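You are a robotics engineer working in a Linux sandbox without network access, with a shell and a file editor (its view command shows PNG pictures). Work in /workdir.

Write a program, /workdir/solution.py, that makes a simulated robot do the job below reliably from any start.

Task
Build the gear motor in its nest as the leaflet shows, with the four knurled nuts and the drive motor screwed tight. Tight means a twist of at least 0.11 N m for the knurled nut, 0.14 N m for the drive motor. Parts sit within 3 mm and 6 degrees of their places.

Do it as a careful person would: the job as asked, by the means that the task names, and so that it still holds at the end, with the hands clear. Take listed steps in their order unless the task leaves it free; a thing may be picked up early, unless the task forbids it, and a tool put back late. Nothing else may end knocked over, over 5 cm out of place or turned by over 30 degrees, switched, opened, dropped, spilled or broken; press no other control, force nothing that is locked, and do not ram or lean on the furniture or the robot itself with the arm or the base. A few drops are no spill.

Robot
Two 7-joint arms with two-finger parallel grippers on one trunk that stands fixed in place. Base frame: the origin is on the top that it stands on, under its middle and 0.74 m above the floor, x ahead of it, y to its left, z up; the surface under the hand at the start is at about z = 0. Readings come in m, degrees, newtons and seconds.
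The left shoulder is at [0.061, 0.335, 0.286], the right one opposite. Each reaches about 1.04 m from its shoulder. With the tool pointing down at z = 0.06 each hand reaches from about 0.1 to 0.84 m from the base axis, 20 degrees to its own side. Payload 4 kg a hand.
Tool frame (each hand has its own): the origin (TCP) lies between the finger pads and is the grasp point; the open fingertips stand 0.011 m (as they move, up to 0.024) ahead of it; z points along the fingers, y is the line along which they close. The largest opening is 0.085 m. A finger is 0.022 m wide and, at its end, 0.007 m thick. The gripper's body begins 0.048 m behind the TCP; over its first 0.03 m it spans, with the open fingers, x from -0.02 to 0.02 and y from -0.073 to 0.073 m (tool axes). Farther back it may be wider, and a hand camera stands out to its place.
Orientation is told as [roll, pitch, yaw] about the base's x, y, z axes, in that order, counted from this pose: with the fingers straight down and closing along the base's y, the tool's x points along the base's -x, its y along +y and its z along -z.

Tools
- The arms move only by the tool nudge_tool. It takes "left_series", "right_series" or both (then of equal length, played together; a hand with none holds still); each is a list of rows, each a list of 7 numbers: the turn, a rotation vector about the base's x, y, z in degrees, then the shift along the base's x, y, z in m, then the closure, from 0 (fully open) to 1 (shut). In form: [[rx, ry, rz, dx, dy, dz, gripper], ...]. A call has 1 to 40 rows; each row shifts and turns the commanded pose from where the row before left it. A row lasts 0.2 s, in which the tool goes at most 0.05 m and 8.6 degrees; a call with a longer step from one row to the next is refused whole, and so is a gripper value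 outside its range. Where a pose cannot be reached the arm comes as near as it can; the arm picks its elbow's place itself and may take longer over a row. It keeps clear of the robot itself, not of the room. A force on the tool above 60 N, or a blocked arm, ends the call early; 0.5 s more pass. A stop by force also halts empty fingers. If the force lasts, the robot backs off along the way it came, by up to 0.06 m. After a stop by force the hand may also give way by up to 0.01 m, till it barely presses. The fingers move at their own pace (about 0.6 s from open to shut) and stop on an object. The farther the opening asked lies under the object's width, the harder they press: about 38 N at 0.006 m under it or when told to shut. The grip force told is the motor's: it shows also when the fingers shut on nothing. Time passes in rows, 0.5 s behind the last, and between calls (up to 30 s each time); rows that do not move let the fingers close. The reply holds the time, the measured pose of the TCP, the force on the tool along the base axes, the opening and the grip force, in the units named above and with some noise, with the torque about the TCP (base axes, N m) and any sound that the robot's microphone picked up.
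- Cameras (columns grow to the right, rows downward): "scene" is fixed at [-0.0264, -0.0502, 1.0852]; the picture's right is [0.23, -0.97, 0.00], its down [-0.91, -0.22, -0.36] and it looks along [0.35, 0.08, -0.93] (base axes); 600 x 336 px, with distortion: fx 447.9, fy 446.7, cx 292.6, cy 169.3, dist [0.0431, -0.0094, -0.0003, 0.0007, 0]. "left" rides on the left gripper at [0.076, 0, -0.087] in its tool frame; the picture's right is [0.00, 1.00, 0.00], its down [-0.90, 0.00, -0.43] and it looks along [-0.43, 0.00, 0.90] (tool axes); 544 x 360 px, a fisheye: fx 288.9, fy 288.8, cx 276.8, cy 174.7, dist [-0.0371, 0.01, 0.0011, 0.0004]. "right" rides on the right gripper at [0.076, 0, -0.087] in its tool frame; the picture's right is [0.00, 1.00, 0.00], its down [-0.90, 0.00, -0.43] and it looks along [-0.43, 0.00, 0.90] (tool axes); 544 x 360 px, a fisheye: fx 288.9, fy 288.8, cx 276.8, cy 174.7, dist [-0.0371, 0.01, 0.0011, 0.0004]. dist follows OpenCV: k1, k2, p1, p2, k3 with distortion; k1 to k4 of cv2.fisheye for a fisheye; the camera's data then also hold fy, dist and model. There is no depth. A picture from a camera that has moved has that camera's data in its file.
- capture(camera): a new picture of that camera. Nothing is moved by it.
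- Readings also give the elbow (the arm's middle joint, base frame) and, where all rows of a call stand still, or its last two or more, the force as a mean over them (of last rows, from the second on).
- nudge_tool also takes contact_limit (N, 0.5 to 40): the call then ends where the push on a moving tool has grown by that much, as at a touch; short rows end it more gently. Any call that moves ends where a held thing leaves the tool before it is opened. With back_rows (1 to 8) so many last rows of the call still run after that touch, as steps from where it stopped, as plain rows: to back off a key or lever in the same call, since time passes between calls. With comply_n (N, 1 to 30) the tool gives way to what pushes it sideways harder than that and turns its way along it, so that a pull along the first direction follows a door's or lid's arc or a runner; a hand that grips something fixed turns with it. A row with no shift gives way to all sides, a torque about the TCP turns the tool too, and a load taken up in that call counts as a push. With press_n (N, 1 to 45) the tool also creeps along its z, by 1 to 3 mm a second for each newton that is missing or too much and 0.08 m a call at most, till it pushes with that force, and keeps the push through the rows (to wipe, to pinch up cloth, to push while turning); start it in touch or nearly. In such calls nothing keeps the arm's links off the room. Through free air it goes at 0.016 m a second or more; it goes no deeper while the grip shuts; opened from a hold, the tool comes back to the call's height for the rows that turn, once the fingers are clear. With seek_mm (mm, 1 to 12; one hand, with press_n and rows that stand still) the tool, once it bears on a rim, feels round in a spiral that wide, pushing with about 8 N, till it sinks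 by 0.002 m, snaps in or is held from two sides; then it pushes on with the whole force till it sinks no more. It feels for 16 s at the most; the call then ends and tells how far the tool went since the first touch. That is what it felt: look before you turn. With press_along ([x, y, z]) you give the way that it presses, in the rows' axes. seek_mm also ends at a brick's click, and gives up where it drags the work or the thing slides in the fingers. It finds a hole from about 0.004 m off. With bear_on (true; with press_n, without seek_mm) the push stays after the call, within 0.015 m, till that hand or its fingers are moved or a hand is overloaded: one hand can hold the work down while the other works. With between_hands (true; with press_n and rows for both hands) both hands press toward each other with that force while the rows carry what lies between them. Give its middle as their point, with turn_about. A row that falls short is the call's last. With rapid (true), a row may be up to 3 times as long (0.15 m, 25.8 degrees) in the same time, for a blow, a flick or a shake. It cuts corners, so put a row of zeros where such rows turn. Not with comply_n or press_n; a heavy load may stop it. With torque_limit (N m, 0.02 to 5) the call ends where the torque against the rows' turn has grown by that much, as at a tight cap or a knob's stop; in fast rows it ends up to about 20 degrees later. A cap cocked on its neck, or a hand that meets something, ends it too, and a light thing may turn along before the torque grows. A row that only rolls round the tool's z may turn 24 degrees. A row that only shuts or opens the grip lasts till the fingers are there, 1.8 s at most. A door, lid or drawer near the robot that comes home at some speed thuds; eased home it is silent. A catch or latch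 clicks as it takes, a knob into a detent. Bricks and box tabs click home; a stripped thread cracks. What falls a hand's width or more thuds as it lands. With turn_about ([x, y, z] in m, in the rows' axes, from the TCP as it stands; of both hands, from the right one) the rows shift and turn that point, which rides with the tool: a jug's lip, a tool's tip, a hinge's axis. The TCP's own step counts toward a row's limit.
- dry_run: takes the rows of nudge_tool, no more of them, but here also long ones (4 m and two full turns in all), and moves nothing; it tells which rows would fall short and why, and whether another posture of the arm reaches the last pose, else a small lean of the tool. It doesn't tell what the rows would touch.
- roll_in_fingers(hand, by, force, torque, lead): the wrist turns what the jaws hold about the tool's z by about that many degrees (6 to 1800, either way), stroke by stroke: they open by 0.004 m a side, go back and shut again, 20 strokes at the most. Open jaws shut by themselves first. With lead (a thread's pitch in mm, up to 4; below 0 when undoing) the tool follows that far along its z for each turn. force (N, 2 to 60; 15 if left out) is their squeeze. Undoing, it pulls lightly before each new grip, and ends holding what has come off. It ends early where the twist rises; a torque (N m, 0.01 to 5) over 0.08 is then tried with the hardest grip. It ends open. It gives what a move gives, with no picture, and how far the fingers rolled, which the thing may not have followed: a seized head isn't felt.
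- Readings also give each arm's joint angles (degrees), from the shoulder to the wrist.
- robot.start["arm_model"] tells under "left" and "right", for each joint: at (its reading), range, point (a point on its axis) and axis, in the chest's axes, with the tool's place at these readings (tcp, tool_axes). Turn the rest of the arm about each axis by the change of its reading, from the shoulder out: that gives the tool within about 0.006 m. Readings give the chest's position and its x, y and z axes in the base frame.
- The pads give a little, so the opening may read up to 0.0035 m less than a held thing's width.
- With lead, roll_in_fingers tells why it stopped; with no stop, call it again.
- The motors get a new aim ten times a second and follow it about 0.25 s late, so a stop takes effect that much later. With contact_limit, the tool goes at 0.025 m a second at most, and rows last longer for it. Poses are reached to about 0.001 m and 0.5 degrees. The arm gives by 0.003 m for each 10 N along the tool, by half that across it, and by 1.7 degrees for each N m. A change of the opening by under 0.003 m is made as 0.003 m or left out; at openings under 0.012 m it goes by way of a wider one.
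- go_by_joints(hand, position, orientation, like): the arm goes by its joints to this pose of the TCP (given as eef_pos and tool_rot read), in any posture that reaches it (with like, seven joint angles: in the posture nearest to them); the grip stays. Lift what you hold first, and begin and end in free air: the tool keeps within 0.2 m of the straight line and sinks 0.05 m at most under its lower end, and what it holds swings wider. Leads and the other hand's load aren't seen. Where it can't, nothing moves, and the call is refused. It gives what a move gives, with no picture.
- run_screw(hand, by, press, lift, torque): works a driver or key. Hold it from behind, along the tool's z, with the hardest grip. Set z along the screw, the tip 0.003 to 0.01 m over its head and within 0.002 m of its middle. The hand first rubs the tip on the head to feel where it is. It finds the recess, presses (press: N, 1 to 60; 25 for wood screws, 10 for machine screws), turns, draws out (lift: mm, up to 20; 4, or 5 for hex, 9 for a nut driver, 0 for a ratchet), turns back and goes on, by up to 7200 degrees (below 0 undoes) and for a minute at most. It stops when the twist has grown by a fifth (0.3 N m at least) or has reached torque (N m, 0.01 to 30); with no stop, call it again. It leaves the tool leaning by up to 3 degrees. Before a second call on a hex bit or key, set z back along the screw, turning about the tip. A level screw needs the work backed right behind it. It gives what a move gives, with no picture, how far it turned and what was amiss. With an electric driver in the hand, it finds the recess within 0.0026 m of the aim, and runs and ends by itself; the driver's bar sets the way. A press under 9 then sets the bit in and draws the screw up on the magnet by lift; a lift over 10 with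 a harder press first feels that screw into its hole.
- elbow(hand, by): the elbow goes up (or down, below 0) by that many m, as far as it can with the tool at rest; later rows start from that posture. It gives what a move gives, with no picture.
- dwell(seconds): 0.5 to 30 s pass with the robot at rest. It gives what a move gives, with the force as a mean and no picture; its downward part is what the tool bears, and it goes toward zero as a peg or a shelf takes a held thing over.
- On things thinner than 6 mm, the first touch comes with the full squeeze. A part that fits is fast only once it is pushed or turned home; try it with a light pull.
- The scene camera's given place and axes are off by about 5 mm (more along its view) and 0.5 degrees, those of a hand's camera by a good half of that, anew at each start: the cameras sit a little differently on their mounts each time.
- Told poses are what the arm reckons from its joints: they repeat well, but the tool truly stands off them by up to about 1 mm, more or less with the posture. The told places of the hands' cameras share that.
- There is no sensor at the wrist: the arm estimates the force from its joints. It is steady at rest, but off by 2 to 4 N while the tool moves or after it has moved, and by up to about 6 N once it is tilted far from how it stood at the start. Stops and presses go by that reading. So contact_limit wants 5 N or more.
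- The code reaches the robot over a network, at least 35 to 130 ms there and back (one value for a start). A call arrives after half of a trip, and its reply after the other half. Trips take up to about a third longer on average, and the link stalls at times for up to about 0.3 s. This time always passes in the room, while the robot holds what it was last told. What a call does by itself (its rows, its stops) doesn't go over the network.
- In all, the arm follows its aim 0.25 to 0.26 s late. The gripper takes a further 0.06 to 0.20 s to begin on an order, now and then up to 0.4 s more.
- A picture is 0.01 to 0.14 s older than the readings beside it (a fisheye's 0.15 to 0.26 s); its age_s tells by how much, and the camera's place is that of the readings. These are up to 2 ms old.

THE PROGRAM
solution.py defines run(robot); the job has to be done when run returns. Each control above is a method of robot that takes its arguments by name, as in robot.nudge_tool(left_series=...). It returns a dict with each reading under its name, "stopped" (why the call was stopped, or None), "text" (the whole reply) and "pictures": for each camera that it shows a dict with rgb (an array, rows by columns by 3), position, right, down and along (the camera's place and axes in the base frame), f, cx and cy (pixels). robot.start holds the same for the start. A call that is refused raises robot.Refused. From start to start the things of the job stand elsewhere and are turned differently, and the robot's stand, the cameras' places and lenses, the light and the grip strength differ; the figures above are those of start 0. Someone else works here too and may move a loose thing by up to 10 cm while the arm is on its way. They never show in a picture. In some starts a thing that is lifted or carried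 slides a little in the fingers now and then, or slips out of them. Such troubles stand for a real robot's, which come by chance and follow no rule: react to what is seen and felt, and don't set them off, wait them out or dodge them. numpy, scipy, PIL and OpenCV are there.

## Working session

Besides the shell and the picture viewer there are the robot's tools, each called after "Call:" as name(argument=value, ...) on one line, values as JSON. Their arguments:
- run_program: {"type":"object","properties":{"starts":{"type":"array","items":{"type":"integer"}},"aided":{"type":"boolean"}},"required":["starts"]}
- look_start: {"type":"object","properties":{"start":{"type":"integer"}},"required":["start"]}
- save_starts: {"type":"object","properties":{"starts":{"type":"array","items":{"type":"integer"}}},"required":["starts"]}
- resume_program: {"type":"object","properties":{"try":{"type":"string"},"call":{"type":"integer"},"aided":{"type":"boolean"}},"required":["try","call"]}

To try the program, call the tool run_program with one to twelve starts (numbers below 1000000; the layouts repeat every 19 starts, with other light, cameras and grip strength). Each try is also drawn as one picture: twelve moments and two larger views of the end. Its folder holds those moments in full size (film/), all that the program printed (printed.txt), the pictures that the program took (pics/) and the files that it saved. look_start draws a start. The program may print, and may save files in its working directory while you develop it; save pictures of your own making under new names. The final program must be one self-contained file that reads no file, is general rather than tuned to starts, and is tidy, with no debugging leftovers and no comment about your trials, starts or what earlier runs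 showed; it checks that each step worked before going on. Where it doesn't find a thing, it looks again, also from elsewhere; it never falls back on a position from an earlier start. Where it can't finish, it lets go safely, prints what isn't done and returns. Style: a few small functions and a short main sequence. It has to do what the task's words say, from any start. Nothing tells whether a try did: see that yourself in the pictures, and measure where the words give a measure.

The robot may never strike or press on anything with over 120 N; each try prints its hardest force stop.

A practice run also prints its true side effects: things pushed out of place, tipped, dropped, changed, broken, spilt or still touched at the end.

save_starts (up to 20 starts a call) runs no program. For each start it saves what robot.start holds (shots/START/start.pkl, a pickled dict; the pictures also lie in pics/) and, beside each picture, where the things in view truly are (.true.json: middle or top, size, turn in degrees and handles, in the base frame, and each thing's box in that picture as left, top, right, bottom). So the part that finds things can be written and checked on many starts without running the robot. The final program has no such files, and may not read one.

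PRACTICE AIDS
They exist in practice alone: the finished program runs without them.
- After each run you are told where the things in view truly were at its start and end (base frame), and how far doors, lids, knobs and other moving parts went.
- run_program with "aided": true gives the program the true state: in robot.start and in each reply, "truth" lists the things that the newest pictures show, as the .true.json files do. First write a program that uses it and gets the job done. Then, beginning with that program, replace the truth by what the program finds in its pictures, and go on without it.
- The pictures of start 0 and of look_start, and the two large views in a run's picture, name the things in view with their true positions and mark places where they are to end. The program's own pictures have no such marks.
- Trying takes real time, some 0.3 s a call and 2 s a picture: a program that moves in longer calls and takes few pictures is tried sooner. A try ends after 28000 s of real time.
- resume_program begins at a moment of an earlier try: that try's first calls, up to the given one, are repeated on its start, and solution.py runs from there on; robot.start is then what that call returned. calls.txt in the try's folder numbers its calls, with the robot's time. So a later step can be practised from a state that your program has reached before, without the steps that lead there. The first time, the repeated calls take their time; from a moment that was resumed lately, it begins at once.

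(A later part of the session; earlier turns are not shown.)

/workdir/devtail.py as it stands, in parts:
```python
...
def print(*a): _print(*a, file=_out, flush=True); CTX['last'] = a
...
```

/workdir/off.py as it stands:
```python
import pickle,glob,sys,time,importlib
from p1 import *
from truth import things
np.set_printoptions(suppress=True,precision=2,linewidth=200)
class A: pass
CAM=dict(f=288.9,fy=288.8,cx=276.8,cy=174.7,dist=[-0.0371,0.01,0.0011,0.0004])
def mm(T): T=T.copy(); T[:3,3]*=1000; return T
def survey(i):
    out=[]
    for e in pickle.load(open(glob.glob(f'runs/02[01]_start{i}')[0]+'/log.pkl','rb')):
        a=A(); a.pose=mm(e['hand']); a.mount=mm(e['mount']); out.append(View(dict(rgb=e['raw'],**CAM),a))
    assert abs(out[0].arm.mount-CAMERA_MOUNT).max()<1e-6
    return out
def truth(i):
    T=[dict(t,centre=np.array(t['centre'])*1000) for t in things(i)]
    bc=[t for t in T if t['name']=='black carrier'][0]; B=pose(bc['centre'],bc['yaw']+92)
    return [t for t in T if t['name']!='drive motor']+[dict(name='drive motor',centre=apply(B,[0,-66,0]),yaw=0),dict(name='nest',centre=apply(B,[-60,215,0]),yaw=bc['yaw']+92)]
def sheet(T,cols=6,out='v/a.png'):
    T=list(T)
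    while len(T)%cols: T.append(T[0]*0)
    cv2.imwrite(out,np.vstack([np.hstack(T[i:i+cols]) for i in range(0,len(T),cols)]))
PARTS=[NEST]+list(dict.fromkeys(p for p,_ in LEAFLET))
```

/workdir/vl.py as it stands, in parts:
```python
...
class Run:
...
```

Call:
run_program(starts=[1,4,5,6,7,8,9,11,13,14,15,33], aided=true)

```text
start 1: the program ran to its end; ended at 606 s after 413 calls; force stops 0; side effects: none; picture: runs/038_start1/film.png
truly, at the start (base frame, m): output flange middle [0.127, 0.228, 0.036], turned 48.0 degrees; bronze bush middle [0.436, 0.238, 0.009], turned 100.0 degrees; output carrier middle [0.268, -0.117, 0.027], turned -65.0 degrees; black carrier middle [0.4, -0.015, 0.049], turned -92.0 degrees; brass planet gear middle [0.176, 0.297, 0.005], turned -60.0 degrees; brass planet gear middle [0.106, 0.428, 0.005], turned -172.0 degrees; brass planet gear middle [0.219, 0.152, 0.005], turned 30.0 degrees; white planet gear middle [0.274, 0.15, 0.005], turned 45.0 degrees; white planet gear middle [0.4, -0.156, 0.005], turned 89.0 degrees; white planet gear middle [0.313, 0.004, 0.005], turned -141.0 degrees; grey ring gear middle [0.396, 0.316, 0.012], turned 25.0 degrees; black ring gear middle [0.51, -0.055, 0.008], turned -123.0 degrees; motor plate middle [0.028, -0.15, 0.006], turned 8.0 degrees; knurled nut middle [0.255, 0.227, 0.007], turned 68.0 degrees; knurled nut middle [0.451, 0.168, 0.007], turned -119.0 degrees; knurled nut middle [0.331, -0.074, 0.007], turned -63.0 degrees
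truly, at the end (base frame, m): output flange middle [0.34, 0.2, 0.068], turned 90.0 degrees; bronze bush middle [0.34, 0.201, 0.045], turned 111.0 degrees; output carrier middle [0.268, -0.117, 0.027], turned -65.0 degrees; black carrier middle [0.46, 0.419, 0.012], turned 18.0 degrees; brass planet gear middle [0.176, 0.297, 0.005], turned -60.0 degrees; brass planet gear middle [0.106, 0.428, 0.005], turned -172.0 degrees; brass planet gear middle [0.219, 0.152, 0.005], turned 30.0 degrees; white planet gear middle [0.274, 0.15, 0.005], turned 45.0 degrees; white planet gear middle [0.4, -0.156, 0.005], turned 89.0 degrees; white planet gear middle [0.313, 0.004, 0.005], turned -141.0 degrees; grey ring gear middle [0.396, 0.316, 0.012], turned 25.0 degrees; black ring gear middle [0.51, -0.055, 0.008], turned -123.0 degrees; motor plate middle [0.028, -0.15, 0.006], turned 8.0 degrees; knurled nut middle [0.255, 0.227, 0.007], turned 68.0 degrees; knurled nut middle [0.451, 0.168, 0.007], turned -119.0 degrees; knurled nut middle [0.34, 0.439, 0.007], turned 102.0 degrees

start 4: the program ran to its end; ended at 1058 s after 681 calls; force stops 0; side effects: none; picture: runs/038_start4/film.png
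truly, at the start (base frame, m): output flange middle [0.359, 0.307, 0.036], turned -69.0 degrees; bronze bush middle [0.209, 0.176, 0.009], turned -21.0 degrees; output carrier middle [0.243, -0.257, 0.027], turned 23.0 degrees; black carrier middle [0.4, -0.215, 0.049], turned -92.0 degrees; brass planet gear middle [0.256, 0.018, 0.005], turned -43.0 degrees; brass planet gear middle [0.068, 0.25, 0.005], turned -158.0 degrees; brass planet gear middle [0.215, 0.405, 0.005], turned 118.0 degrees; white planet gear middle [0.228, -0.32, 0.005], turned 137.0 degrees; white planet gear middle [0.447, -0.262, 0.005], turned 66.0 degrees; white planet gear middle [0.352, -0.149, 0.005], turned -154.0 degrees; grey ring gear middle [0.357, 0.156, 0.012], turned -15.0 degrees; black ring gear middle [0.285, -0.102, 0.008], turned -79.0 degrees; motor plate middle [0.435, 0.002, 0.006], turned -107.0 degrees; knurled nut middle [0.131, -0.286, 0.007], turned -66.0 degrees; knurled nut middle [0.308, -0.289, 0.007], turned 72.0 degrees; knurled nut middle [0.54, -0.171, 0.007], turned 22.0 degrees
truly, at the end (base frame, m): output flange middle [0.34, -0.001, 0.068], turned -180.0 degrees; bronze bush middle [0.339, -0.001, 0.045], turned -16.0 degrees; output carrier middle [0.243, -0.257, 0.027], turned 23.0 degrees; black carrier middle [0.199, -0.04, 0.012], turned -83.0 degrees; brass planet gear middle [0.256, 0.018, 0.005], turned -43.0 degrees; brass planet gear middle [0.068, 0.25, 0.005], turned -158.0 degrees; brass planet gear middle [0.215, 0.405, 0.005], turned 118.0 degrees; white planet gear middle [0.228, -0.32, 0.005], turned 137.0 degrees; white planet gear middle [0.447, -0.262, 0.005], turned 66.0 degrees; white planet gear middle [0.352, -0.149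, 0.005], turned -154.0 degrees; grey ring gear middle [0.357, 0.156, 0.012], turned -15.0 degrees; black ring gear middle [0.285, -0.102, 0.008], turned -79.0 degrees; motor plate middle [0.435, 0.002, 0.006], turned -107.0 degrees; knurled nut middle [0.131, -0.286, 0.007], turned -66.0 degrees; knurled nut middle [0.359, 0.281, 0.007], turned -146.0 degrees; knurled nut middle [0.54, -0.171, 0.007], turned 22.0 degrees
bronze bush: what lies there does not look like it; trying again

start 5: the program ran to its end; ended at 1448 s after 864 calls; force stops 0; side effects: none; picture: runs/038_start5/film.png
truly, at the start (base frame, m): output flange middle [0.314, 0.298, 0.036], turned 86.0 degrees; bronze bush middle [0.326, 0.113, 0.009], turned 101.0 degrees; output carrier middle [0.209, -0.005, 0.027], turned 30.0 degrees; black carrier middle [0.4, -0.215, 0.049], turned -92.0 degrees; brass planet gear middle [0.433, 0.135, 0.005], turned 36.0 degrees; brass planet gear middle [0.345, 0.073, 0.005], turned 144.0 degrees; brass planet gear middle [0.193, 0.377, 0.005], turned -79.0 degrees; white planet gear middle [0.373, -0.071, 0.005], turned -3.0 degrees; white planet gear middle [0.213, -0.175, 0.005], turned 69.0 degrees; white planet gear middle [0.258, -0.079, 0.005], turned -136.0 degrees; grey ring gear middle [0.087, 0.154, 0.012], turned 134.0 degrees; black ring gear middle [0.206, -0.265, 0.008], turned -35.0 degrees; motor plate middle [0.125, -0.012, 0.006], turned -173.0 degrees; knurled nut middle [0.454, -0.335, 0.007], turned 90.0 degrees; knurled nut middle [0.362, -0.311, 0.007], turned 106.0 degrees; knurled nut middle [0.326, -0.186, 0.007], turned -140.0 degrees
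truly, at the end (base frame, m): output flange middle [0.34, 0.0, 0.068], turned 90.0 degrees; bronze bush middle [0.34, 0.001, 0.045], turned -141.0 degrees; output carrier middle [0.209, -0.005, 0.027], turned 30.0 degrees; black carrier middle [0.459, 0.24, 0.012], turned 119.0 degrees; brass planet gear middle [0.433, 0.135, 0.005], turned 36.0 degrees; brass planet gear middle [0.345, 0.073, 0.005], turned 144.0 degrees; brass planet gear middle [0.193, 0.377, 0.005], turned -79.0 degrees; white planet gear middle [0.373, -0.071, 0.005], turned -3.0 degrees; white planet gear middle [0.213, -0.175, 0.005], turned 69.0 degrees; white planet gear middle [0.258, -0.079, 0.005], turned -136.0 degrees; grey ring gear middle [0.087, 0.154, 0.012], turned 134.0 degrees; black ring gear middle [0.206, -0.265, 0.008], turned -35.0 degrees; motor plate middle [0.125, -0.012, 0.006], turned -173.0 degrees; knurled nut middle [0.454, -0.335, 0.007], turned 90.0 degrees; knurled nut middle [0.362, -0.311, 0.007], turned 106.0 degrees; knurled nut middle [0.319, 0.159, 0.007], turned -83.0 degrees
bronze bush: the fingers did not get hold of it; trying again

start 6: the program ran to its end; ended at 1484 s after 933 calls; force stops 0; side effects: none; picture: runs/038_start6/film.png
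truly, at the start (base frame, m): output flange middle [0.156, 0.299, 0.036], turned 94.0 degrees; bronze bush middle [0.201, 0.412, 0.009], turned 66.0 degrees; output carrier middle [0.164, -0.08, 0.027], turned 60.0 degrees; black carrier middle [0.35, -0.165, 0.049], turned -92.0 degrees; brass planet gear middle [0.406, 0.224, 0.005], turned -38.0 degrees; brass planet gear middle [0.381, 0.098, 0.005], turned 49.0 degrees; brass planet gear middle [0.012, 0.075, 0.005], turned 5.0 degrees; white planet gear middle [0.233, -0.339, 0.005], turned -39.0 degrees; white planet gear middle [0.399, 0.161, 0.005], turned 33.0 degrees; white planet gear middle [0.435, -0.285, 0.005], turned -39.0 degrees; grey ring gear middle [0.248, 0.151, 0.012], turned -84.0 degrees; black ring gear middle [0.166, -0.436, 0.008], turned 32.0 degrees; motor plate middle [0.129, 0.058, 0.006], turned 78.0 degrees; knurled nut middle [0.442, -0.183, 0.007], turned 22.0 degrees; knurled nut middle [0.426, -0.112, 0.007], turned -110.0 degrees; knurled nut middle [0.245, -0.229, 0.007], turned 128.0 degrees
truly, at the end (base frame, m): output flange middle [0.29, 0.05, 0.068], turned 90.0 degrees; bronze bush middle [0.29, 0.05, 0.045], turned -10.0 degrees; output carrier middle [0.164, -0.08, 0.027], turned 60.0 degrees; black carrier middle [0.44, -0.1, 0.012], turned 30.0 degrees; brass planet gear middle [0.406, 0.224, 0.005], turned -38.0 degrees; brass planet gear middle [0.381, 0.098, 0.005], turned 49.0 degrees; brass planet gear middle [0.012, 0.075, 0.005], turned 5.0 degrees; white planet gear middle [0.233, -0.339, 0.005], turned -39.0 degrees; white planet gear middle [0.399, 0.161, 0.005], turned 33.0 degrees; white planet gear middle [0.435, -0.285, 0.005], turned -39.0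 degrees; grey ring gear middle [0.248, 0.151, 0.012], turned -84.0 degrees; black ring gear middle [0.166, -0.436, 0.008], turned 32.0 degrees; motor plate middle [0.129, 0.058, 0.006], turned 78.0 degrees; knurled nut middle [0.442, -0.183, 0.007], turned 22.0 degrees; knurled nut middle [0.26, -0.099, 0.007], turned 144.0 degrees; knurled nut middle [0.245, -0.229, 0.007], turned 128.0 degrees

start 7: the program ran to its end; ended at 903 s after 541 calls; force stops 0; side effects: none; picture: runs/038_start7/film.png
truly, at the start (base frame, m): output flange middle [0.301, 0.429, 0.036], turned -61.0 degrees; bronze bush middle [0.254, 0.241, 0.009], turned -171.0 degrees; output carrier middle [0.23, 0.078, 0.027], turned -12.0 degrees; black carrier middle [0.4, -0.115, 0.049], turned -92.0 degrees; brass planet gear middle [0.31, 0.173, 0.005], turned 73.0 degrees; brass planet gear middle [0.203, 0.232, 0.005], turned -81.0 degrees; brass planet gear middle [0.398, 0.193, 0.005], turned 47.0 degrees; white planet gear middle [0.056, -0.224, 0.005], turned -78.0 degrees; white planet gear middle [0.245, -0.426, 0.005], turned -102.0 degrees; white planet gear middle [0.47, -0.047, 0.005], turned -160.0 degrees; grey ring gear middle [0.25, 0.303, 0.012], turned -78.0 degrees; black ring gear middle [0.303, -0.061, 0.008], turned -28.0 degrees; motor plate middle [0.147, 0.066, 0.006], turned -83.0 degrees; knurled nut middle [0.49, -0.279, 0.007], turned -43.0 degrees; knurled nut middle [0.271, -0.196, 0.007], turned -159.0 degrees; knurled nut middle [0.258, -0.249, 0.007], turned -37.0 degrees
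truly, at the end (base frame, m): output flange middle [0.34, 0.101, 0.068], turned 0.0 degrees; bronze bush middle [0.34, 0.101, 0.045], turned -160.0 degrees; output carrier middle [0.23, 0.078, 0.027], turned -12.0 degrees; black carrier middle [0.4, -0.115, 0.049], turned -92.0 degrees; brass planet gear middle [0.31, 0.173, 0.005], turned 73.0 degrees; brass planet gear middle [0.203, 0.232, 0.005], turned -81.0 degrees; brass planet gear middle [0.398, 0.193, 0.005], turned 47.0 degrees; white planet gear middle [0.056, -0.224, 0.005], turned -78.0 degrees; white planet gear middle [0.245, -0.426, 0.005], turned -102.0 degrees; white planet gear middle [0.47, -0.047, 0.005], turned -160.0 degrees; grey ring gear middle [0.25, 0.303, 0.012], turned -78.0 degrees; black ring gear middle [0.303, -0.061, 0.008], turned -28.0 degrees; motor plate middle [0.461, 0.1, 0.006], turned -105.0 degrees; knurled nut middle [0.44, 0.28, 0.007], turned -4.0 degrees; knurled nut middle [0.271, -0.196, 0.007], turned -159.0 degrees; knurled nut middle [0.258, -0.249, 0.007], turned -37.0 degrees

start 8: the program ran to its end; ended at 1244 s after 798 calls; force stops 0; side effects: none; picture: runs/038_start8/film.png
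truly, at the start (base frame, m): output flange middle [0.183, -0.248, 0.036], turned 105.0 degrees; bronze bush middle [0.409, -0.252, 0.009], turned 178.0 degrees; output carrier middle [0.768, -0.018, 0.027], turned -175.0 degrees; black carrier middle [0.665, 0.05, 0.049], turned -2.0 degrees; brass planet gear middle [0.356, -0.014, 0.005], turned 47.0 degrees; brass planet gear middle [0.299, 0.008, 0.005], turned -112.0 degrees; brass planet gear middle [0.345, -0.08, 0.005], turned 24.0 degrees; white planet gear middle [0.751, -0.082, 0.005], turned -106.0 degrees; white planet gear middle [0.546, 0.104, 0.005], turned -70.0 degrees; white planet gear middle [0.885, -0.124, 0.005], turned 146.0 degrees; grey ring gear middle [0.393, -0.137, 0.012], turned 9.0 degrees; black ring gear middle [0.509, -0.096, 0.008], turned 177.0 degrees; motor plate middle [0.671, -0.097, 0.006], turned -8.0 degrees; knurled nut middle [0.867, -0.217, 0.007], turned 39.0 degrees; knurled nut middle [0.651, 0.11, 0.007], turned -49.0 degrees; knurled nut middle [0.652, -0.199, 0.007], turned 83.0 degrees
truly, at the end (base frame, m): output flange middle [0.449, -0.01, 0.068], turned 0.0 degrees; bronze bush middle [0.45, -0.01, 0.045], turned 86.0 degrees; output carrier middle [0.768, -0.018, 0.027], turned -175.0 degrees; black carrier middle [0.5, -0.22, 0.012], turned -54.0 degrees; brass planet gear middle [0.356, -0.014, 0.005], turned 47.0 degrees; brass planet gear middle [0.299, 0.008, 0.005], turned -112.0 degrees; brass planet gear middle [0.345, -0.08, 0.005], turned 24.0 degrees; white planet gear middle [0.751, -0.082, 0.005], turned -106.0 degrees; white planet gear middle [0.546, 0.104, 0.005], turned -70.0 degrees; white planet gear middle [0.885, -0.124,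 0.005], turned 146.0 degrees; grey ring gear middle [0.393, -0.137, 0.012], turned 9.0 degrees; black ring gear middle [0.509, -0.096, 0.008], turned 177.0 degrees; motor plate middle [0.671, -0.097, 0.006], turned -8.0 degrees; knurled nut middle [0.445, 0.057, 0.007], turned 141.0 degrees; knurled nut middle [0.651, 0.11, 0.007], turned -49.0 degrees; knurled nut middle [0.652, -0.199, 0.007], turned 83.0 degrees

start 9: the program ran to its end; ended at 1117 s after 696 calls; force stops 0; side effects: none; picture: runs/038_start9/film.png
truly, at the start (base frame, m): output flange middle [0.361, 0.378, 0.036], turned -66.0 degrees; bronze bush middle [0.268, 0.415, 0.009], turned 78.0 degrees; output carrier middle [0.248, -0.305, 0.027], turned 3.0 degrees; black carrier middle [0.4, -0.115, 0.049], turned -92.0 degrees; brass planet gear middle [0.514, 0.295, 0.005], turned 116.0 degrees; brass planet gear middle [0.22, 0.232, 0.005], turned 53.0 degrees; brass planet gear middle [0.207, 0.342, 0.005], turned -74.0 degrees; white planet gear middle [0.373, -0.359, 0.005], turned -103.0 degrees; white planet gear middle [0.215, 0.132, 0.005], turned 125.0 degrees; white planet gear middle [0.526, 0.029, 0.005], turned 44.0 degrees; grey ring gear middle [0.489, 0.168, 0.012], turned 103.0 degrees; black ring gear middle [0.382, 0.239, 0.008], turned 37.0 degrees; motor plate middle [0.435, 0.054, 0.006], turned -119.0 degrees; knurled nut middle [0.185, -0.101, 0.007], turned -125.0 degrees; knurled nut middle [0.458, -0.228, 0.007], turned -109.0 degrees; knurled nut middle [0.332, -0.113, 0.007], turned -34.0 degrees
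truly, at the end (base frame, m):

start 11: the program ran to its end; ended at 1108 s after 658 calls; force stops 0; side effects: none; picture: runs/038_start11/film.png
truly, at the start (base frame, m): output flange middle [0.136, -0.077, 0.036], turned -131.0 degrees; bronze bush middle [0.35, 0.203, 0.009], turned -95.0 degrees; output carrier middle [0.284, -0.327, 0.027], turned -25.0 degrees; black carrier middle [0.4, -0.165, 0.049], turned -92.0 degrees; brass planet gear middle [0.278, 0.278, 0.005], turned 14.0 degrees; brass planet gear middle [0.363, 0.38, 0.005], turned -135.0 degrees; brass planet gear middle [0.459, 0.3, 0.005], turned -37.0 degrees; white planet gear middle [0.19, 0.076, 0.005], turned 79.0 degrees; white planet gear middle [0.527, -0.151, 0.005], turned -16.0 degrees; white planet gear middle [0.201, -0.246, 0.005], turned 16.0 degrees; grey ring gear middle [0.156, 0.209, 0.012], turned -72.0 degrees; black ring gear middle [0.465, -0.041, 0.008], turned 101.0 degrees; motor plate middle [0.491, -0.318, 0.006], turned 167.0 degrees; knurled nut middle [0.331, -0.047, 0.007], turned 163.0 degrees; knurled nut middle [0.339, -0.242, 0.007], turned 111.0 degrees; knurled nut middle [0.103, -0.207, 0.007], turned -60.0 degrees
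truly, at the end (base frame, m): output flange middle [0.34, 0.05, 0.068], turned -90.0 degrees; bronze bush middle [0.341, 0.05, 0.045], turned -7.0 degrees; output carrier middle [0.284, -0.327, 0.027], turned -25.0 degrees; black carrier middle [0.4, -0.165, 0.049], turned -92.0 degrees; brass planet gear middle [0.278, 0.278, 0.005], turned 14.0 degrees; brass planet gear middle [0.363, 0.38, 0.005], turned -135.0 degrees; brass planet gear middle [0.459, 0.3, 0.005], turned -37.0 degrees; white planet gear middle [0.19, 0.076, 0.005], turned 79.0 degrees; white planet gear middle [0.527, -0.151, 0.005], turned -16.0 degrees; white planet gear middle [0.201, -0.246, 0.005], turned 16.0 degrees; grey ring gear middle [0.156, 0.209, 0.012], turned -72.0 degrees; black ring gear middle [0.465, -0.041, 0.008], turned 101.0 degrees; motor plate middle [0.34, 0.201, 0.006], turned -30.0 degrees; knurled nut middle [0.542, 0.124, 0.007], turned 45.0 degrees; knurled nut middle [0.339, -0.242, 0.007], turned 111.0 degrees; knurled nut middle [0.103, -0.207, 0.007], turned -60.0 degrees

start 13: the program ran to its end; ended at 1123 s after 679 calls; force stops 0; side effects: none; picture: runs/038_start13/film.png
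truly, at the start (base frame, m): output flange middle [0.111, 0.194, 0.036], turned 65.0 degrees; bronze bush middle [0.472, 0.157, 0.009], turned 97.0 degrees; output carrier middle [0.489, -0.173, 0.026], turned 65.0 degrees; black carrier middle [0.4, -0.215, 0.049], turned -92.0 degrees; brass planet gear middle [0.272, 0.429, 0.005], turned 53.0 degrees; brass planet gear middle [0.175, 0.109, 0.005], turned -15.0 degrees; brass planet gear middle [0.405, -0.038, 0.005], turned -86.0 degrees; white planet gear middle [0.329, -0.099, 0.005], turned 136.0 degrees; white planet gear middle [0.275, 0.043, 0.005], turned 60.0 degrees; white planet gear middle [0.186, -0.214, 0.005], turned 51.0 degrees; grey ring gear middle [0.295, 0.283, 0.012], turned 134.0 degrees; black ring gear middle [0.472, -0.082, 0.008], turned -63.0 degrees; motor plate middle [0.476, -0.242, 0.006], turned 166.0 degrees; knurled nut middle [0.37, -0.469, 0.007], turned 114.0 degrees; knurled nut middle [0.163, -0.382, 0.007], turned 77.0 degrees; knurled nut middle [0.308, -0.159, 0.007], turned -158.0 degrees
truly, at the end (base frame, m): output flange middle [0.34, 0.0, 0.068], turned 90.0 degrees; bronze bush middle [0.34, 0.001, 0.045], turned 171.0 degrees; output carrier middle [0.489, -0.173, 0.026], turned 65.0 degrees; black carrier middle [0.4, -0.215, 0.049], turned -92.0 degrees; brass planet gear middle [0.272, 0.429, 0.005], turned 53.0 degrees; brass planet gear middle [0.175, 0.109, 0.005], turned -15.0 degrees; brass planet gear middle [0.405, -0.038, 0.005], turned -86.0 degrees; white planet gear middle [0.329, -0.099, 0.005], turned 136.0 degrees; white planet gear middle [0.275, 0.043, 0.005], turned 60.0 degrees; white planet gear middle [0.186, -0.214, 0.005],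 turned 51.0 degrees; grey ring gear middle [0.295, 0.283, 0.012], turned 134.0 degrees; black ring gear middle [0.472, -0.082, 0.008], turned -63.0 degrees; motor plate middle [0.476, -0.242, 0.006], turned 166.0 degrees; knurled nut middle [0.381, 0.16, 0.007], turned -131.0 degrees; knurled nut middle [0.163, -0.382, 0.007], turned 77.0 degrees; knurled nut middle [0.308, -0.159, 0.007], turned -158.0 degrees
bronze bush: what lies there does not look like it; trying again

start 14: the program ran to its end; ended at 1004 s after 584 calls; force stops 0; side effects: none; picture: runs/038_start14/film.png
truly, at the start (base frame, m): output flange middle [0.404, 0.23, 0.036], turned -129.0 degrees; bronze bush middle [0.298, 0.012, 0.009], turned 73.0 degrees; output carrier middle [0.192, 0.004, 0.027], turned 142.0 degrees; black carrier middle [0.4, -0.115, 0.049], turned -92.0 degrees; brass planet gear middle [0.208, 0.423, 0.005], turned -146.0 degrees; brass planet gear middle [0.216, 0.162, 0.005], turned 8.0 degrees; brass planet gear middle [0.386, 0.433, 0.005], turned 31.0 degrees; white planet gear middle [0.261, 0.14, 0.005], turned 101.0 degrees; white planet gear middle [0.35, -0.185, 0.005], turned -158.0 degrees; white planet gear middle [0.309, -0.078, 0.005], turned 51.0 degrees; grey ring gear middle [0.492, 0.131, 0.012], turned -21.0 degrees; black ring gear middle [0.497, -0.307, 0.008], turned -67.0 degrees; motor plate middle [0.205, -0.21, 0.006], turned -170.0 degrees; knurled nut middle [0.418, -0.369, 0.007], turned 57.0 degrees; knurled nut middle [0.249, -0.086, 0.007], turned 96.0 degrees; knurled nut middle [0.477, -0.224, 0.007], turned 83.0 degrees
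truly, at the end (base frame, m): output flange middle [0.34, 0.099, 0.068], turned -90.0 degrees; bronze bush middle [0.34, 0.099, 0.045], turned 180.0 degrees; output carrier middle [0.192, 0.004, 0.027], turned 142.0 degrees; black carrier middle [0.44, 0.321, 0.012], turned 60.0 degrees; brass planet gear middle [0.208, 0.423, 0.005], turned -146.0 degrees; brass planet gear middle [0.216, 0.162, 0.005], turned 8.0 degrees; brass planet gear middle [0.386, 0.433, 0.005], turned 31.0 degrees; white planet gear middle [0.261, 0.14, 0.005], turned 101.0 degrees; white planet gear middle [0.35, -0.185, 0.005], turned -158.0 degrees; white planet gear middle [0.309, -0.078, 0.005], turned 51.0 degrees; grey ring gear middle [0.492, 0.131, 0.012], turned -21.0 degrees; black ring gear middle [0.497, -0.307, 0.008], turned -67.0 degrees; motor plate middle [0.205, -0.21, 0.006], turned -170.0 degrees; knurled nut middle [0.359, 0.26, 0.007], turned -71.0 degrees; knurled nut middle [0.249, -0.086, 0.007], turned 96.0 degrees; knurled nut middle [0.477, -0.224, 0.007], turned 83.0 degrees

start 15: the program ran to its end; ended at 1485 s after 899 calls; force stops 0; side effects: none; picture: runs/038_start15/film.png
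truly, at the start (base frame, m): output flange middle [0.25, 0.012, 0.036], turned 163.0 degrees; bronze bush middle [0.211, 0.362, 0.009], turned -109.0 degrees; output carrier middle [0.376, 0.249, 0.027], turned -42.0 degrees; black carrier middle [0.4, -0.165, 0.049], turned -92.0 degrees; brass planet gear middle [0.218, 0.125, 0.005], turned -95.0 degrees; brass planet gear middle [0.26, 0.347, 0.005], turned -104.0 degrees; brass planet gear middle [0.189, 0.081, 0.005], turned 141.0 degrees; white planet gear middle [0.324, -0.255, 0.005], turned -36.0 degrees; white planet gear middle [0.147, 0.1, 0.005], turned 66.0 degrees; white planet gear middle [0.352, -0.16, 0.005], turned -30.0 degrees; grey ring gear middle [0.464, 0.03, 0.012], turned -71.0 degrees; black ring gear middle [0.241, -0.263, 0.008], turned -165.0 degrees; motor plate middle [0.114, -0.226, 0.006], turned 167.0 degrees; knurled nut middle [0.219, -0.129, 0.007], turned 161.0 degrees; knurled nut middle [0.355, -0.298, 0.007], turned -100.0 degrees; knurled nut middle [0.123, -0.065, 0.007], turned 95.0 degrees
truly, at the end (base frame, m): output flange middle [0.341, 0.051, 0.068], turned 90.0 degrees; bronze bush middle [0.341, 0.051, 0.045], turned -111.0 degrees; output carrier middle [0.376, 0.249, 0.027], turned -42.0 degrees; black carrier middle [0.46, 0.16, 0.012], turned 89.0 degrees; brass planet gear middle [0.218, 0.125, 0.005], turned -95.0 degrees; brass planet gear middle [0.26, 0.347, 0.005], turned -104.0 degrees; brass planet gear middle [0.189, 0.081, 0.005], turned 141.0 degrees; white planet gear middle [0.324, -0.255, 0.005], turned -36.0 degrees; white planet gear middle [0.147, 0.1, 0.005], turned 66.0 degrees; white planet gear middle [0.352, -0.16, 0.005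], turned -30.0 degrees; grey ring gear middle [0.464, 0.03, 0.012], turned -71.0 degrees; black ring gear middle [0.241, -0.263, 0.008], turned -165.0 degrees; motor plate middle [0.114, -0.226, 0.006], turned 167.0 degrees; knurled nut middle [0.219, -0.129, 0.007], turned 161.0 degrees; knurled nut middle [0.355, -0.298, 0.007], turned -100.0 degrees; knurled nut middle [0.2, -0.02, 0.007], turned 30.0 degrees

start 33: the program ran to its end; ended at 1860 s after 1106 calls; force stops 0; side effects: none; picture: runs/038_start33/film.png
truly, at the start (base frame, m): output flange middle [0.404, 0.23, 0.036], turned -129.0 degrees; bronze bush middle [0.298, 0.012, 0.009], turned 73.0 degrees; output carrier middle [0.192, 0.004, 0.027], turned 142.0 degrees; black carrier middle [0.4, -0.115, 0.049], turned -92.0 degrees; brass planet gear middle [0.208, 0.423, 0.005], turned -146.0 degrees; brass planet gear middle [0.216, 0.162, 0.005], turned 8.0 degrees; brass planet gear middle [0.386, 0.433, 0.005], turned 31.0 degrees; white planet gear middle [0.261, 0.14, 0.005], turned 101.0 degrees; white planet gear middle [0.35, -0.185, 0.005], turned -158.0 degrees; white planet gear middle [0.309, -0.078, 0.005], turned 51.0 degrees; grey ring gear middle [0.492, 0.131, 0.012], turned -21.0 degrees; black ring gear middle [0.497, -0.307, 0.008], turned -67.0 degrees; motor plate middle [0.205, -0.21, 0.006], turned -170.0 degrees; knurled nut middle [0.418, -0.369, 0.007], turned 57.0 degrees; knurled nut middle [0.249, -0.086, 0.007], turned 96.0 degrees; knurled nut middle [0.477, -0.224, 0.007], turned 83.0 degrees
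truly, at the end (base frame, m): output flange middle [0.478, 0.326, 0.036], turned -97.0 degrees; bronze bush middle [0.478, 0.325, 0.024], turned 171.0 degrees; output carrier middle [0.192, 0.004, 0.027], turned 142.0 degrees; black carrier middle [0.4, -0.115, 0.049], turned -92.0 degrees; brass planet gear middle [0.208, 0.423, 0.005], turned -146.0 degrees; brass planet gear middle [0.216, 0.162, 0.005], turned 8.0 degrees; brass planet gear middle [0.386, 0.433, 0.005], turned 31.0 degrees; white planet gear middle [0.261, 0.14, 0.005], turned 101.0 degrees; white planet gear middle [0.35, -0.185, 0.005], turned -158.0 degrees; white planet gear middle [0.309, -0.078, 0.005], turned 51.0 degrees; grey ring gear middle [0.492, 0.131, 0.012], turned -21.0 degrees; black ring gear middle [0.497, -0.307, 0.008], turned -67.0 degrees; motor plate middle [0.421, 0.22, 0.006], turned 165.0 degrees; knurled nut middle [0.418, -0.369, 0.007], turned 57.0 degrees; knurled nut middle [0.48, 0.02, 0.007], turned -92.0 degrees; knurled nut middle [0.477, -0.224, 0.007], turned 83.0 degrees
bronze bush: it was not found; trying again
```

```bash
cd /workdir; for d in runs/038_*; do echo "# $d"; sed -n '/== bronze bush/,/== knurled/p' $d/log.txt | sed -n '/INJECT/,$p' | grep "INJECT\|press 6\|press 14\|felt\|touch\|picked\|TROUB\|FAIL\|SOUND\|BLOCK" | sed 's/  */ /g; s/ y-*[0-9.]*//; s/\[\]//' | cut -c1-110 | head -22 | tr '\n' '|'; echo; done
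```

```text
# runs/038_start1
 354 INJECT [0.82 0.66]| 373 press 6 None [-0.89 -1.31 50.85] [ 0. -0.6 7.6] | 376 press 14 None [-0.59 -1.11 50.45] [ 1. 0.7 12.6] | 388 felt 10.4| 389 touch 10.44| 403 picked w22.0 f 31.6 [ -0.31 0. -10.81]| 413 press 6 None [-0.29 0.19 42.75] [0.8 0.3 4.5] | 415 press 14 None [-0.09 -0.01 41.35] [-0.7 1.6 14.8] | 429 felt 8.3| 434 touch -0.46|
# runs/038_start11
 315 INJECT [-0.79 0.53]| 329 press 6 None [ 1.91 -1.25 51.96] [-0.2 1. 8.4] | 332 press 14 None [ 1.91 -1.25 51.96] [-1.4 2.2 15.1] | 343 felt 6.9| 347 touch -0.36|
# runs/038_start13
 327 INJECT [-0.69 -0.14]| 347 press 6 None [ 0.96 1.48 51.24] [-0.1 -0.3 5. ] | 349 press 14 None [ 0.96 1.48 51.24] [-1.6 -2.5 14. ] | 361 felt 12.1| 362 touch 12.12| 382 picked w20.0 f 25.3 [-0.08 0. -9.52]| 392 press 6 None [ 0.16 1.38 49.14] [-0.3 -0.9 6.4] | 395 press 14 None [ 0.06 1.48 49.04] [-1.2 -1.3 14.2] | 407 felt 14.4| 408 touch 14.42| 422 picked w22.1 f 40.4 [-0.25 0. -6.82]| 444 TROUBLE ['pick', 'sight'] what lies there does not look like it| 467 touch -5.28| 579 TROUBLE ['search', 'sight'] what lies there does not look like it| 591 TROUBLE ['search', 'sight'] what lies there does not look like it| 642 picked w22.1 f 40.6 [ -1.21 -0. -18.79] t55.0| 684 picked w21.6 f 40.4 [ -0.19 -0. -18.64]| 703 press 6 None [ 0.66 0.08 49.04] [-0.7 -2.2 6. ] | 706 press 14 None [ 0.26 0.48 48.14] [-1.7 -3.8 12.7] | 717 felt 7.2| 723 touch -0.28|
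# runs/038_start14
 307 INJECT [-0.24 0.74]| 321 press 6 None [-0.07 -0.57 49.85] [ 0. -0.1 6. ] | 324 press 14 None [-0.17 -1.07 46.95] [-1.3 0.7 13.3] | 340 felt 5.9| 344 touch 0.04|
# runs/038_start15
 346 INJECT [-0.77 -0.42]| 366 press 6 None [-0.24 1.21 51.05] [-1.3 -0.3 6.7] | 368 press 14 None [ 0.76 0.01 44.25] [-1.5 -1.7 11.1] | 379 felt 10.7| 381 touch 10.74| 392 picked w22.1 f 28.5 [ -0.02 0. -10.42]| 402 press 6 None [ 0.45 -0.09 40.85] [-2.2 -2. 6.4] | 405 press 14 None [ 0.66 0.01 39.75] [-2.3 -3.2 13.8] | 419 felt 7.3| 424 touch -0.36|
# runs/038_start33
 298 INJECT [-0.67 0.12]| 318 press 6 None [ 0.34 -0.37 52.05] [-2.7 -0.7 4.8] | 321 press 14 None [ 0.14 -0.37 51.95] [-4.2 0.5 12. ] | 332 felt 10.8| 333 touch 10.84| 349 picked w22.0 f 34.9 [ -0.58 0. -11.22]| 358 press 6 None [ 0.44 -0.87 43.95] [-1. 0.6 5. ] | 361 press 14 None [ 0.44 -0.87 43.95] [-2.7 2. 14.7] | 375 felt 11.0| 377 touch 11.04| 385 picked w21.3 f 25.9 [ -0.01 0. -10.92]| 406 TROUBLE ['pick', 'sight'] what lies there does not look like it| 430 touch -4.96| 543 TROUBLE ['search', 'sight'] what lies there does not look like it| 550 TROUBLE ['search', 'sight'] what lies there does not look like it| 550 TROUBLE ['search'] it was not found| 572 touch -5.46| 685 TROUBLE ['search', 'sight'] what lies there does not look like it| 692 TROUBLE ['search', 'sight'] what lies there does not look like it| 692 TROUBLE ['search'] it was not found| 711 touch -4.96| 820 TROUBLE ['search', 'sight'] what lies there does not look like it|
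# runs/038_start4
 470 INJECT [ 1.12 -0.22]| 491 press 6 None [-0.06 -0.67 47.44] [0.4 0.6 7.2] | 493 press 14 None [-0.46 -0.97 40.44] [-0.1 -0.2 13.8] | 507 touch -0.17|
# runs/038_start5
 318 INJECT [-1.09 -0.47]| 333 press 6 None [-0.11 1.94 53.02] [ 1.4 -0.6 4.5] | 336 press 14 None [-0.11 0.54 50.32] [-1.1 -4.2 11.9] | 349 felt 12.9| 350 touch 12.91| 368 picked w18.0 f 16.3 [-0.06 0. -9.72]| 378 press 6 None [ 1.19 2.24 40.82] [0. 0.9 5.7] | 380 press 14 None [ 1.29 2.44 39.92] [-1.9 -1. 14.6] | 395 felt 11.5| 396 touch 11.51| 407 picked w21.9 f 32.6 [ 0.23 0. -10.12]| 429 TROUBLE ['pick', 'sight'] what lies there does not look like it| 452 touch -5.09| 567 TROUBLE ['search', 'sight'] what lies there does not look like it| 583 TROUBLE ['search', 'sight'] what lies there does not look like it| 583 TROUBLE ['search', 'plan'] no hand reaches it| 624 TROUBLE ['pick', 'grasp'] the fingers did not get hold of it| 650 touch -4.79| 764 TROUBLE ['search', 'sight'] what lies there does not look like it| 780 TROUBLE ['search', 'sight'] what lies there does not look like it| 780 TROUBLE ['search', 'plan'] no hand reaches it| 821 picked w21.9 f 32.9 [ 0.29 0. -19.57] t30.0|
# runs/038_start6
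 392 INJECT [-0.12 0.93]| 412 press 6 None [ 0.76 -0.1 51.04] [-2.1 1.4 6.5] | 414 press 14 None [ 0.76 0.2 49.44] [-2.8 1.6 13.2] | 425 felt 8.5| 426 touch 8.53| 439 picked w21.6 f 30.8 [ 0.12 0. -13.12]| 448 press 6 None [-0.44 -0.6 43.84] [-1.6 0.9 5.9] | 451 press 14 None [-0.44 -0.6 43.84] [-2.9 -1.4 14.3] | 466 felt 8.5| 467 touch 8.53| 477 picked w21.6 f 30.6 [ 0.15 0. -13.82]| 487 press 6 None [ 0.16 -0.5 43.94] [0.4 0.9 6.3] | 490 press 14 None [ 0.06 -0.5 43.94] [-0.9 -1.4 14.5] | 500 felt 8.2| 506 touch -0.17|
# runs/038_start7
 359 INJECT [-0.4 -0.6]| 380 press 6 None [ 0.05 -0.28 49.66] [-1.8 -1.4 5.6] | 383 press 14 None [ 0.35 0.12 42.36] [ 0.1 -4.4 10.8] | 396 felt 10.6| 397 touch 10.64| 408 picked w22.4 f 22.9 [ -0.42 0. -10.62]| 418 press 6 None [-0.65 -0.38 43.36] [-3.1 -2.7 6.5] | 420 press 14 None [-0.15 0.22 39.46] [-2.9 -3. 12.4] | 434 felt 4.8| 439 touch 0.04|
# runs/038_start8
 377 INJECT [0.59 0.97]| 396 press 6 None [-0.56 -0.24 50.46] [ 0.5 -1. 6.9] | 399 press 14 None [-0.36 -0.74 40.76] [-1. -1.3 10.5] | 410 felt 7.6| 416 touch -0.16|
# runs/038_start9
 340 INJECT [0.82 0.13]| 359 press 6 None [-0.2 -0.21 50.95] [ 0.5 -0.2 4.9] | 361 press 14 None [-0.4 -0.01 50.45] [-1.5 1.7 14.5] | 373 felt 10.8| 375 touch 10.84| 392 picked w21.7 f 32.5 [ 0.39 -0. -10.72]| 402 press 6 None [ 0.4 -0.61 42.65] [-0.2 -0.2 5. ] | 405 press 14 None [ 0.8 -0.81 41.15] [-1.2 0.2 13.8] | 422 felt 6.0| 426 touch -0.26|
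```

```bash
cd /workdir && for d in $(grep -l INJECT runs/02*/log.txt); do echo -n "${d:5:11} "; sed -n '/INJECT/,$p' $d | grep "INJECT\|felt\|touch \|picked\|TROUB\|FAIL\|BLOCK" | grep -v "press\|lower" | sed 's/  */ /g; s/ y-*[0-9.]*//; s/\[.*\]//; s/^ *[0-9]* //' | cut -c1-26 | head -12 | tr '\n' '|'; echo; done | cut -c1-200; python - <<'E'
from vl import *
r=Run('038_start33'); T=[]
for i,e in enumerate(r.meta):
    if 370<e['t']<410:
        b=[(np.round(np.array(t['centre'])*1000,1),t['tilt']) for t in e['truth'] if t['name'] in('bronze bush','output flange')]; print(i,e['t'],e['tag'],b)
E
```

```text
028_start0/ INJECT aim 1.2805335047797|felt 6.5|touch -0.46|picked w38.0 f 36.7 |touch 0.88|
028_start11 INJECT tip -1.297577230874|touch -5.88|TROUBLE  what lies there d|TROUBLE  what lies there d|picked w21.9 f 38.1  t40.0|TROUBLE  what lies there d|touch -4.68|picked w21.6 f 37.4 |touch -0
028_start12 INJECT aim -0.692428991562|felt 6.1|touch -0.37|picked w37.9 f 33.7 |touch 0.86|
028_start14 INJECT aim -0.700530001794|felt 5.7|touch -0.36|picked w38.0 f 40.4 |touch 0.98|
028_start15 INJECT aim -1.156492958825|felt 2.1|touch -0.06|picked w38.1 f 28.0 |touch 0.97|
028_start16 INJECT tip 1.2141458113453|felt 8.6|touch 8.60|picked w21.3 f 18.8 |felt 6.9|touch -0.50|picked w38.0 f 20.1 |felt 4.7|touch 4.72|picked w37.2 f 19.8 |TROUBLE  what lies there d|touch -5.2
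028_start2/ INJECT aim 0.8073957893924|touch 0.04|picked w38.0 f 33.4 |touch 0.78|
028_start4/ INJECT aim 0.7419693288123|felt 3.1|touch 0.03|picked w38.0 f 22.1 |touch 0.67|
028_start5/ INJECT aim -0.639492117615|felt 7.2|touch -0.29|picked w38.1 f 32.9 |touch 1.05|
028_start7/ INJECT aim -0.909664307347|felt 7.7|touch -0.26|picked w38.1 f 22.5 |touch 0.87|
028_start8/ INJECT tip -0.749124674907|felt 12.2|touch 12.24|felt 12.9|touch 12.94|felt 14.5|touch 14.54|felt 11.4|touch 11.44|felt 11.7|touch 11.74|
028_start9/ INJECT tip -1.260411864370|felt 11.0|touch 11.04|picked w20.7 f 32.1 |felt 2.8|touch -0.26|picked w38.0 f 37.1 |touch 0.68|
44 403.1 sight [(array([480., 320.,  36.]), 0), (array([480., 320.,  24.]), 2)]
45 405.9 sight [(array([480., 320.,  36.]), 0), (array([480., 320.,  24.]), 2)]
```

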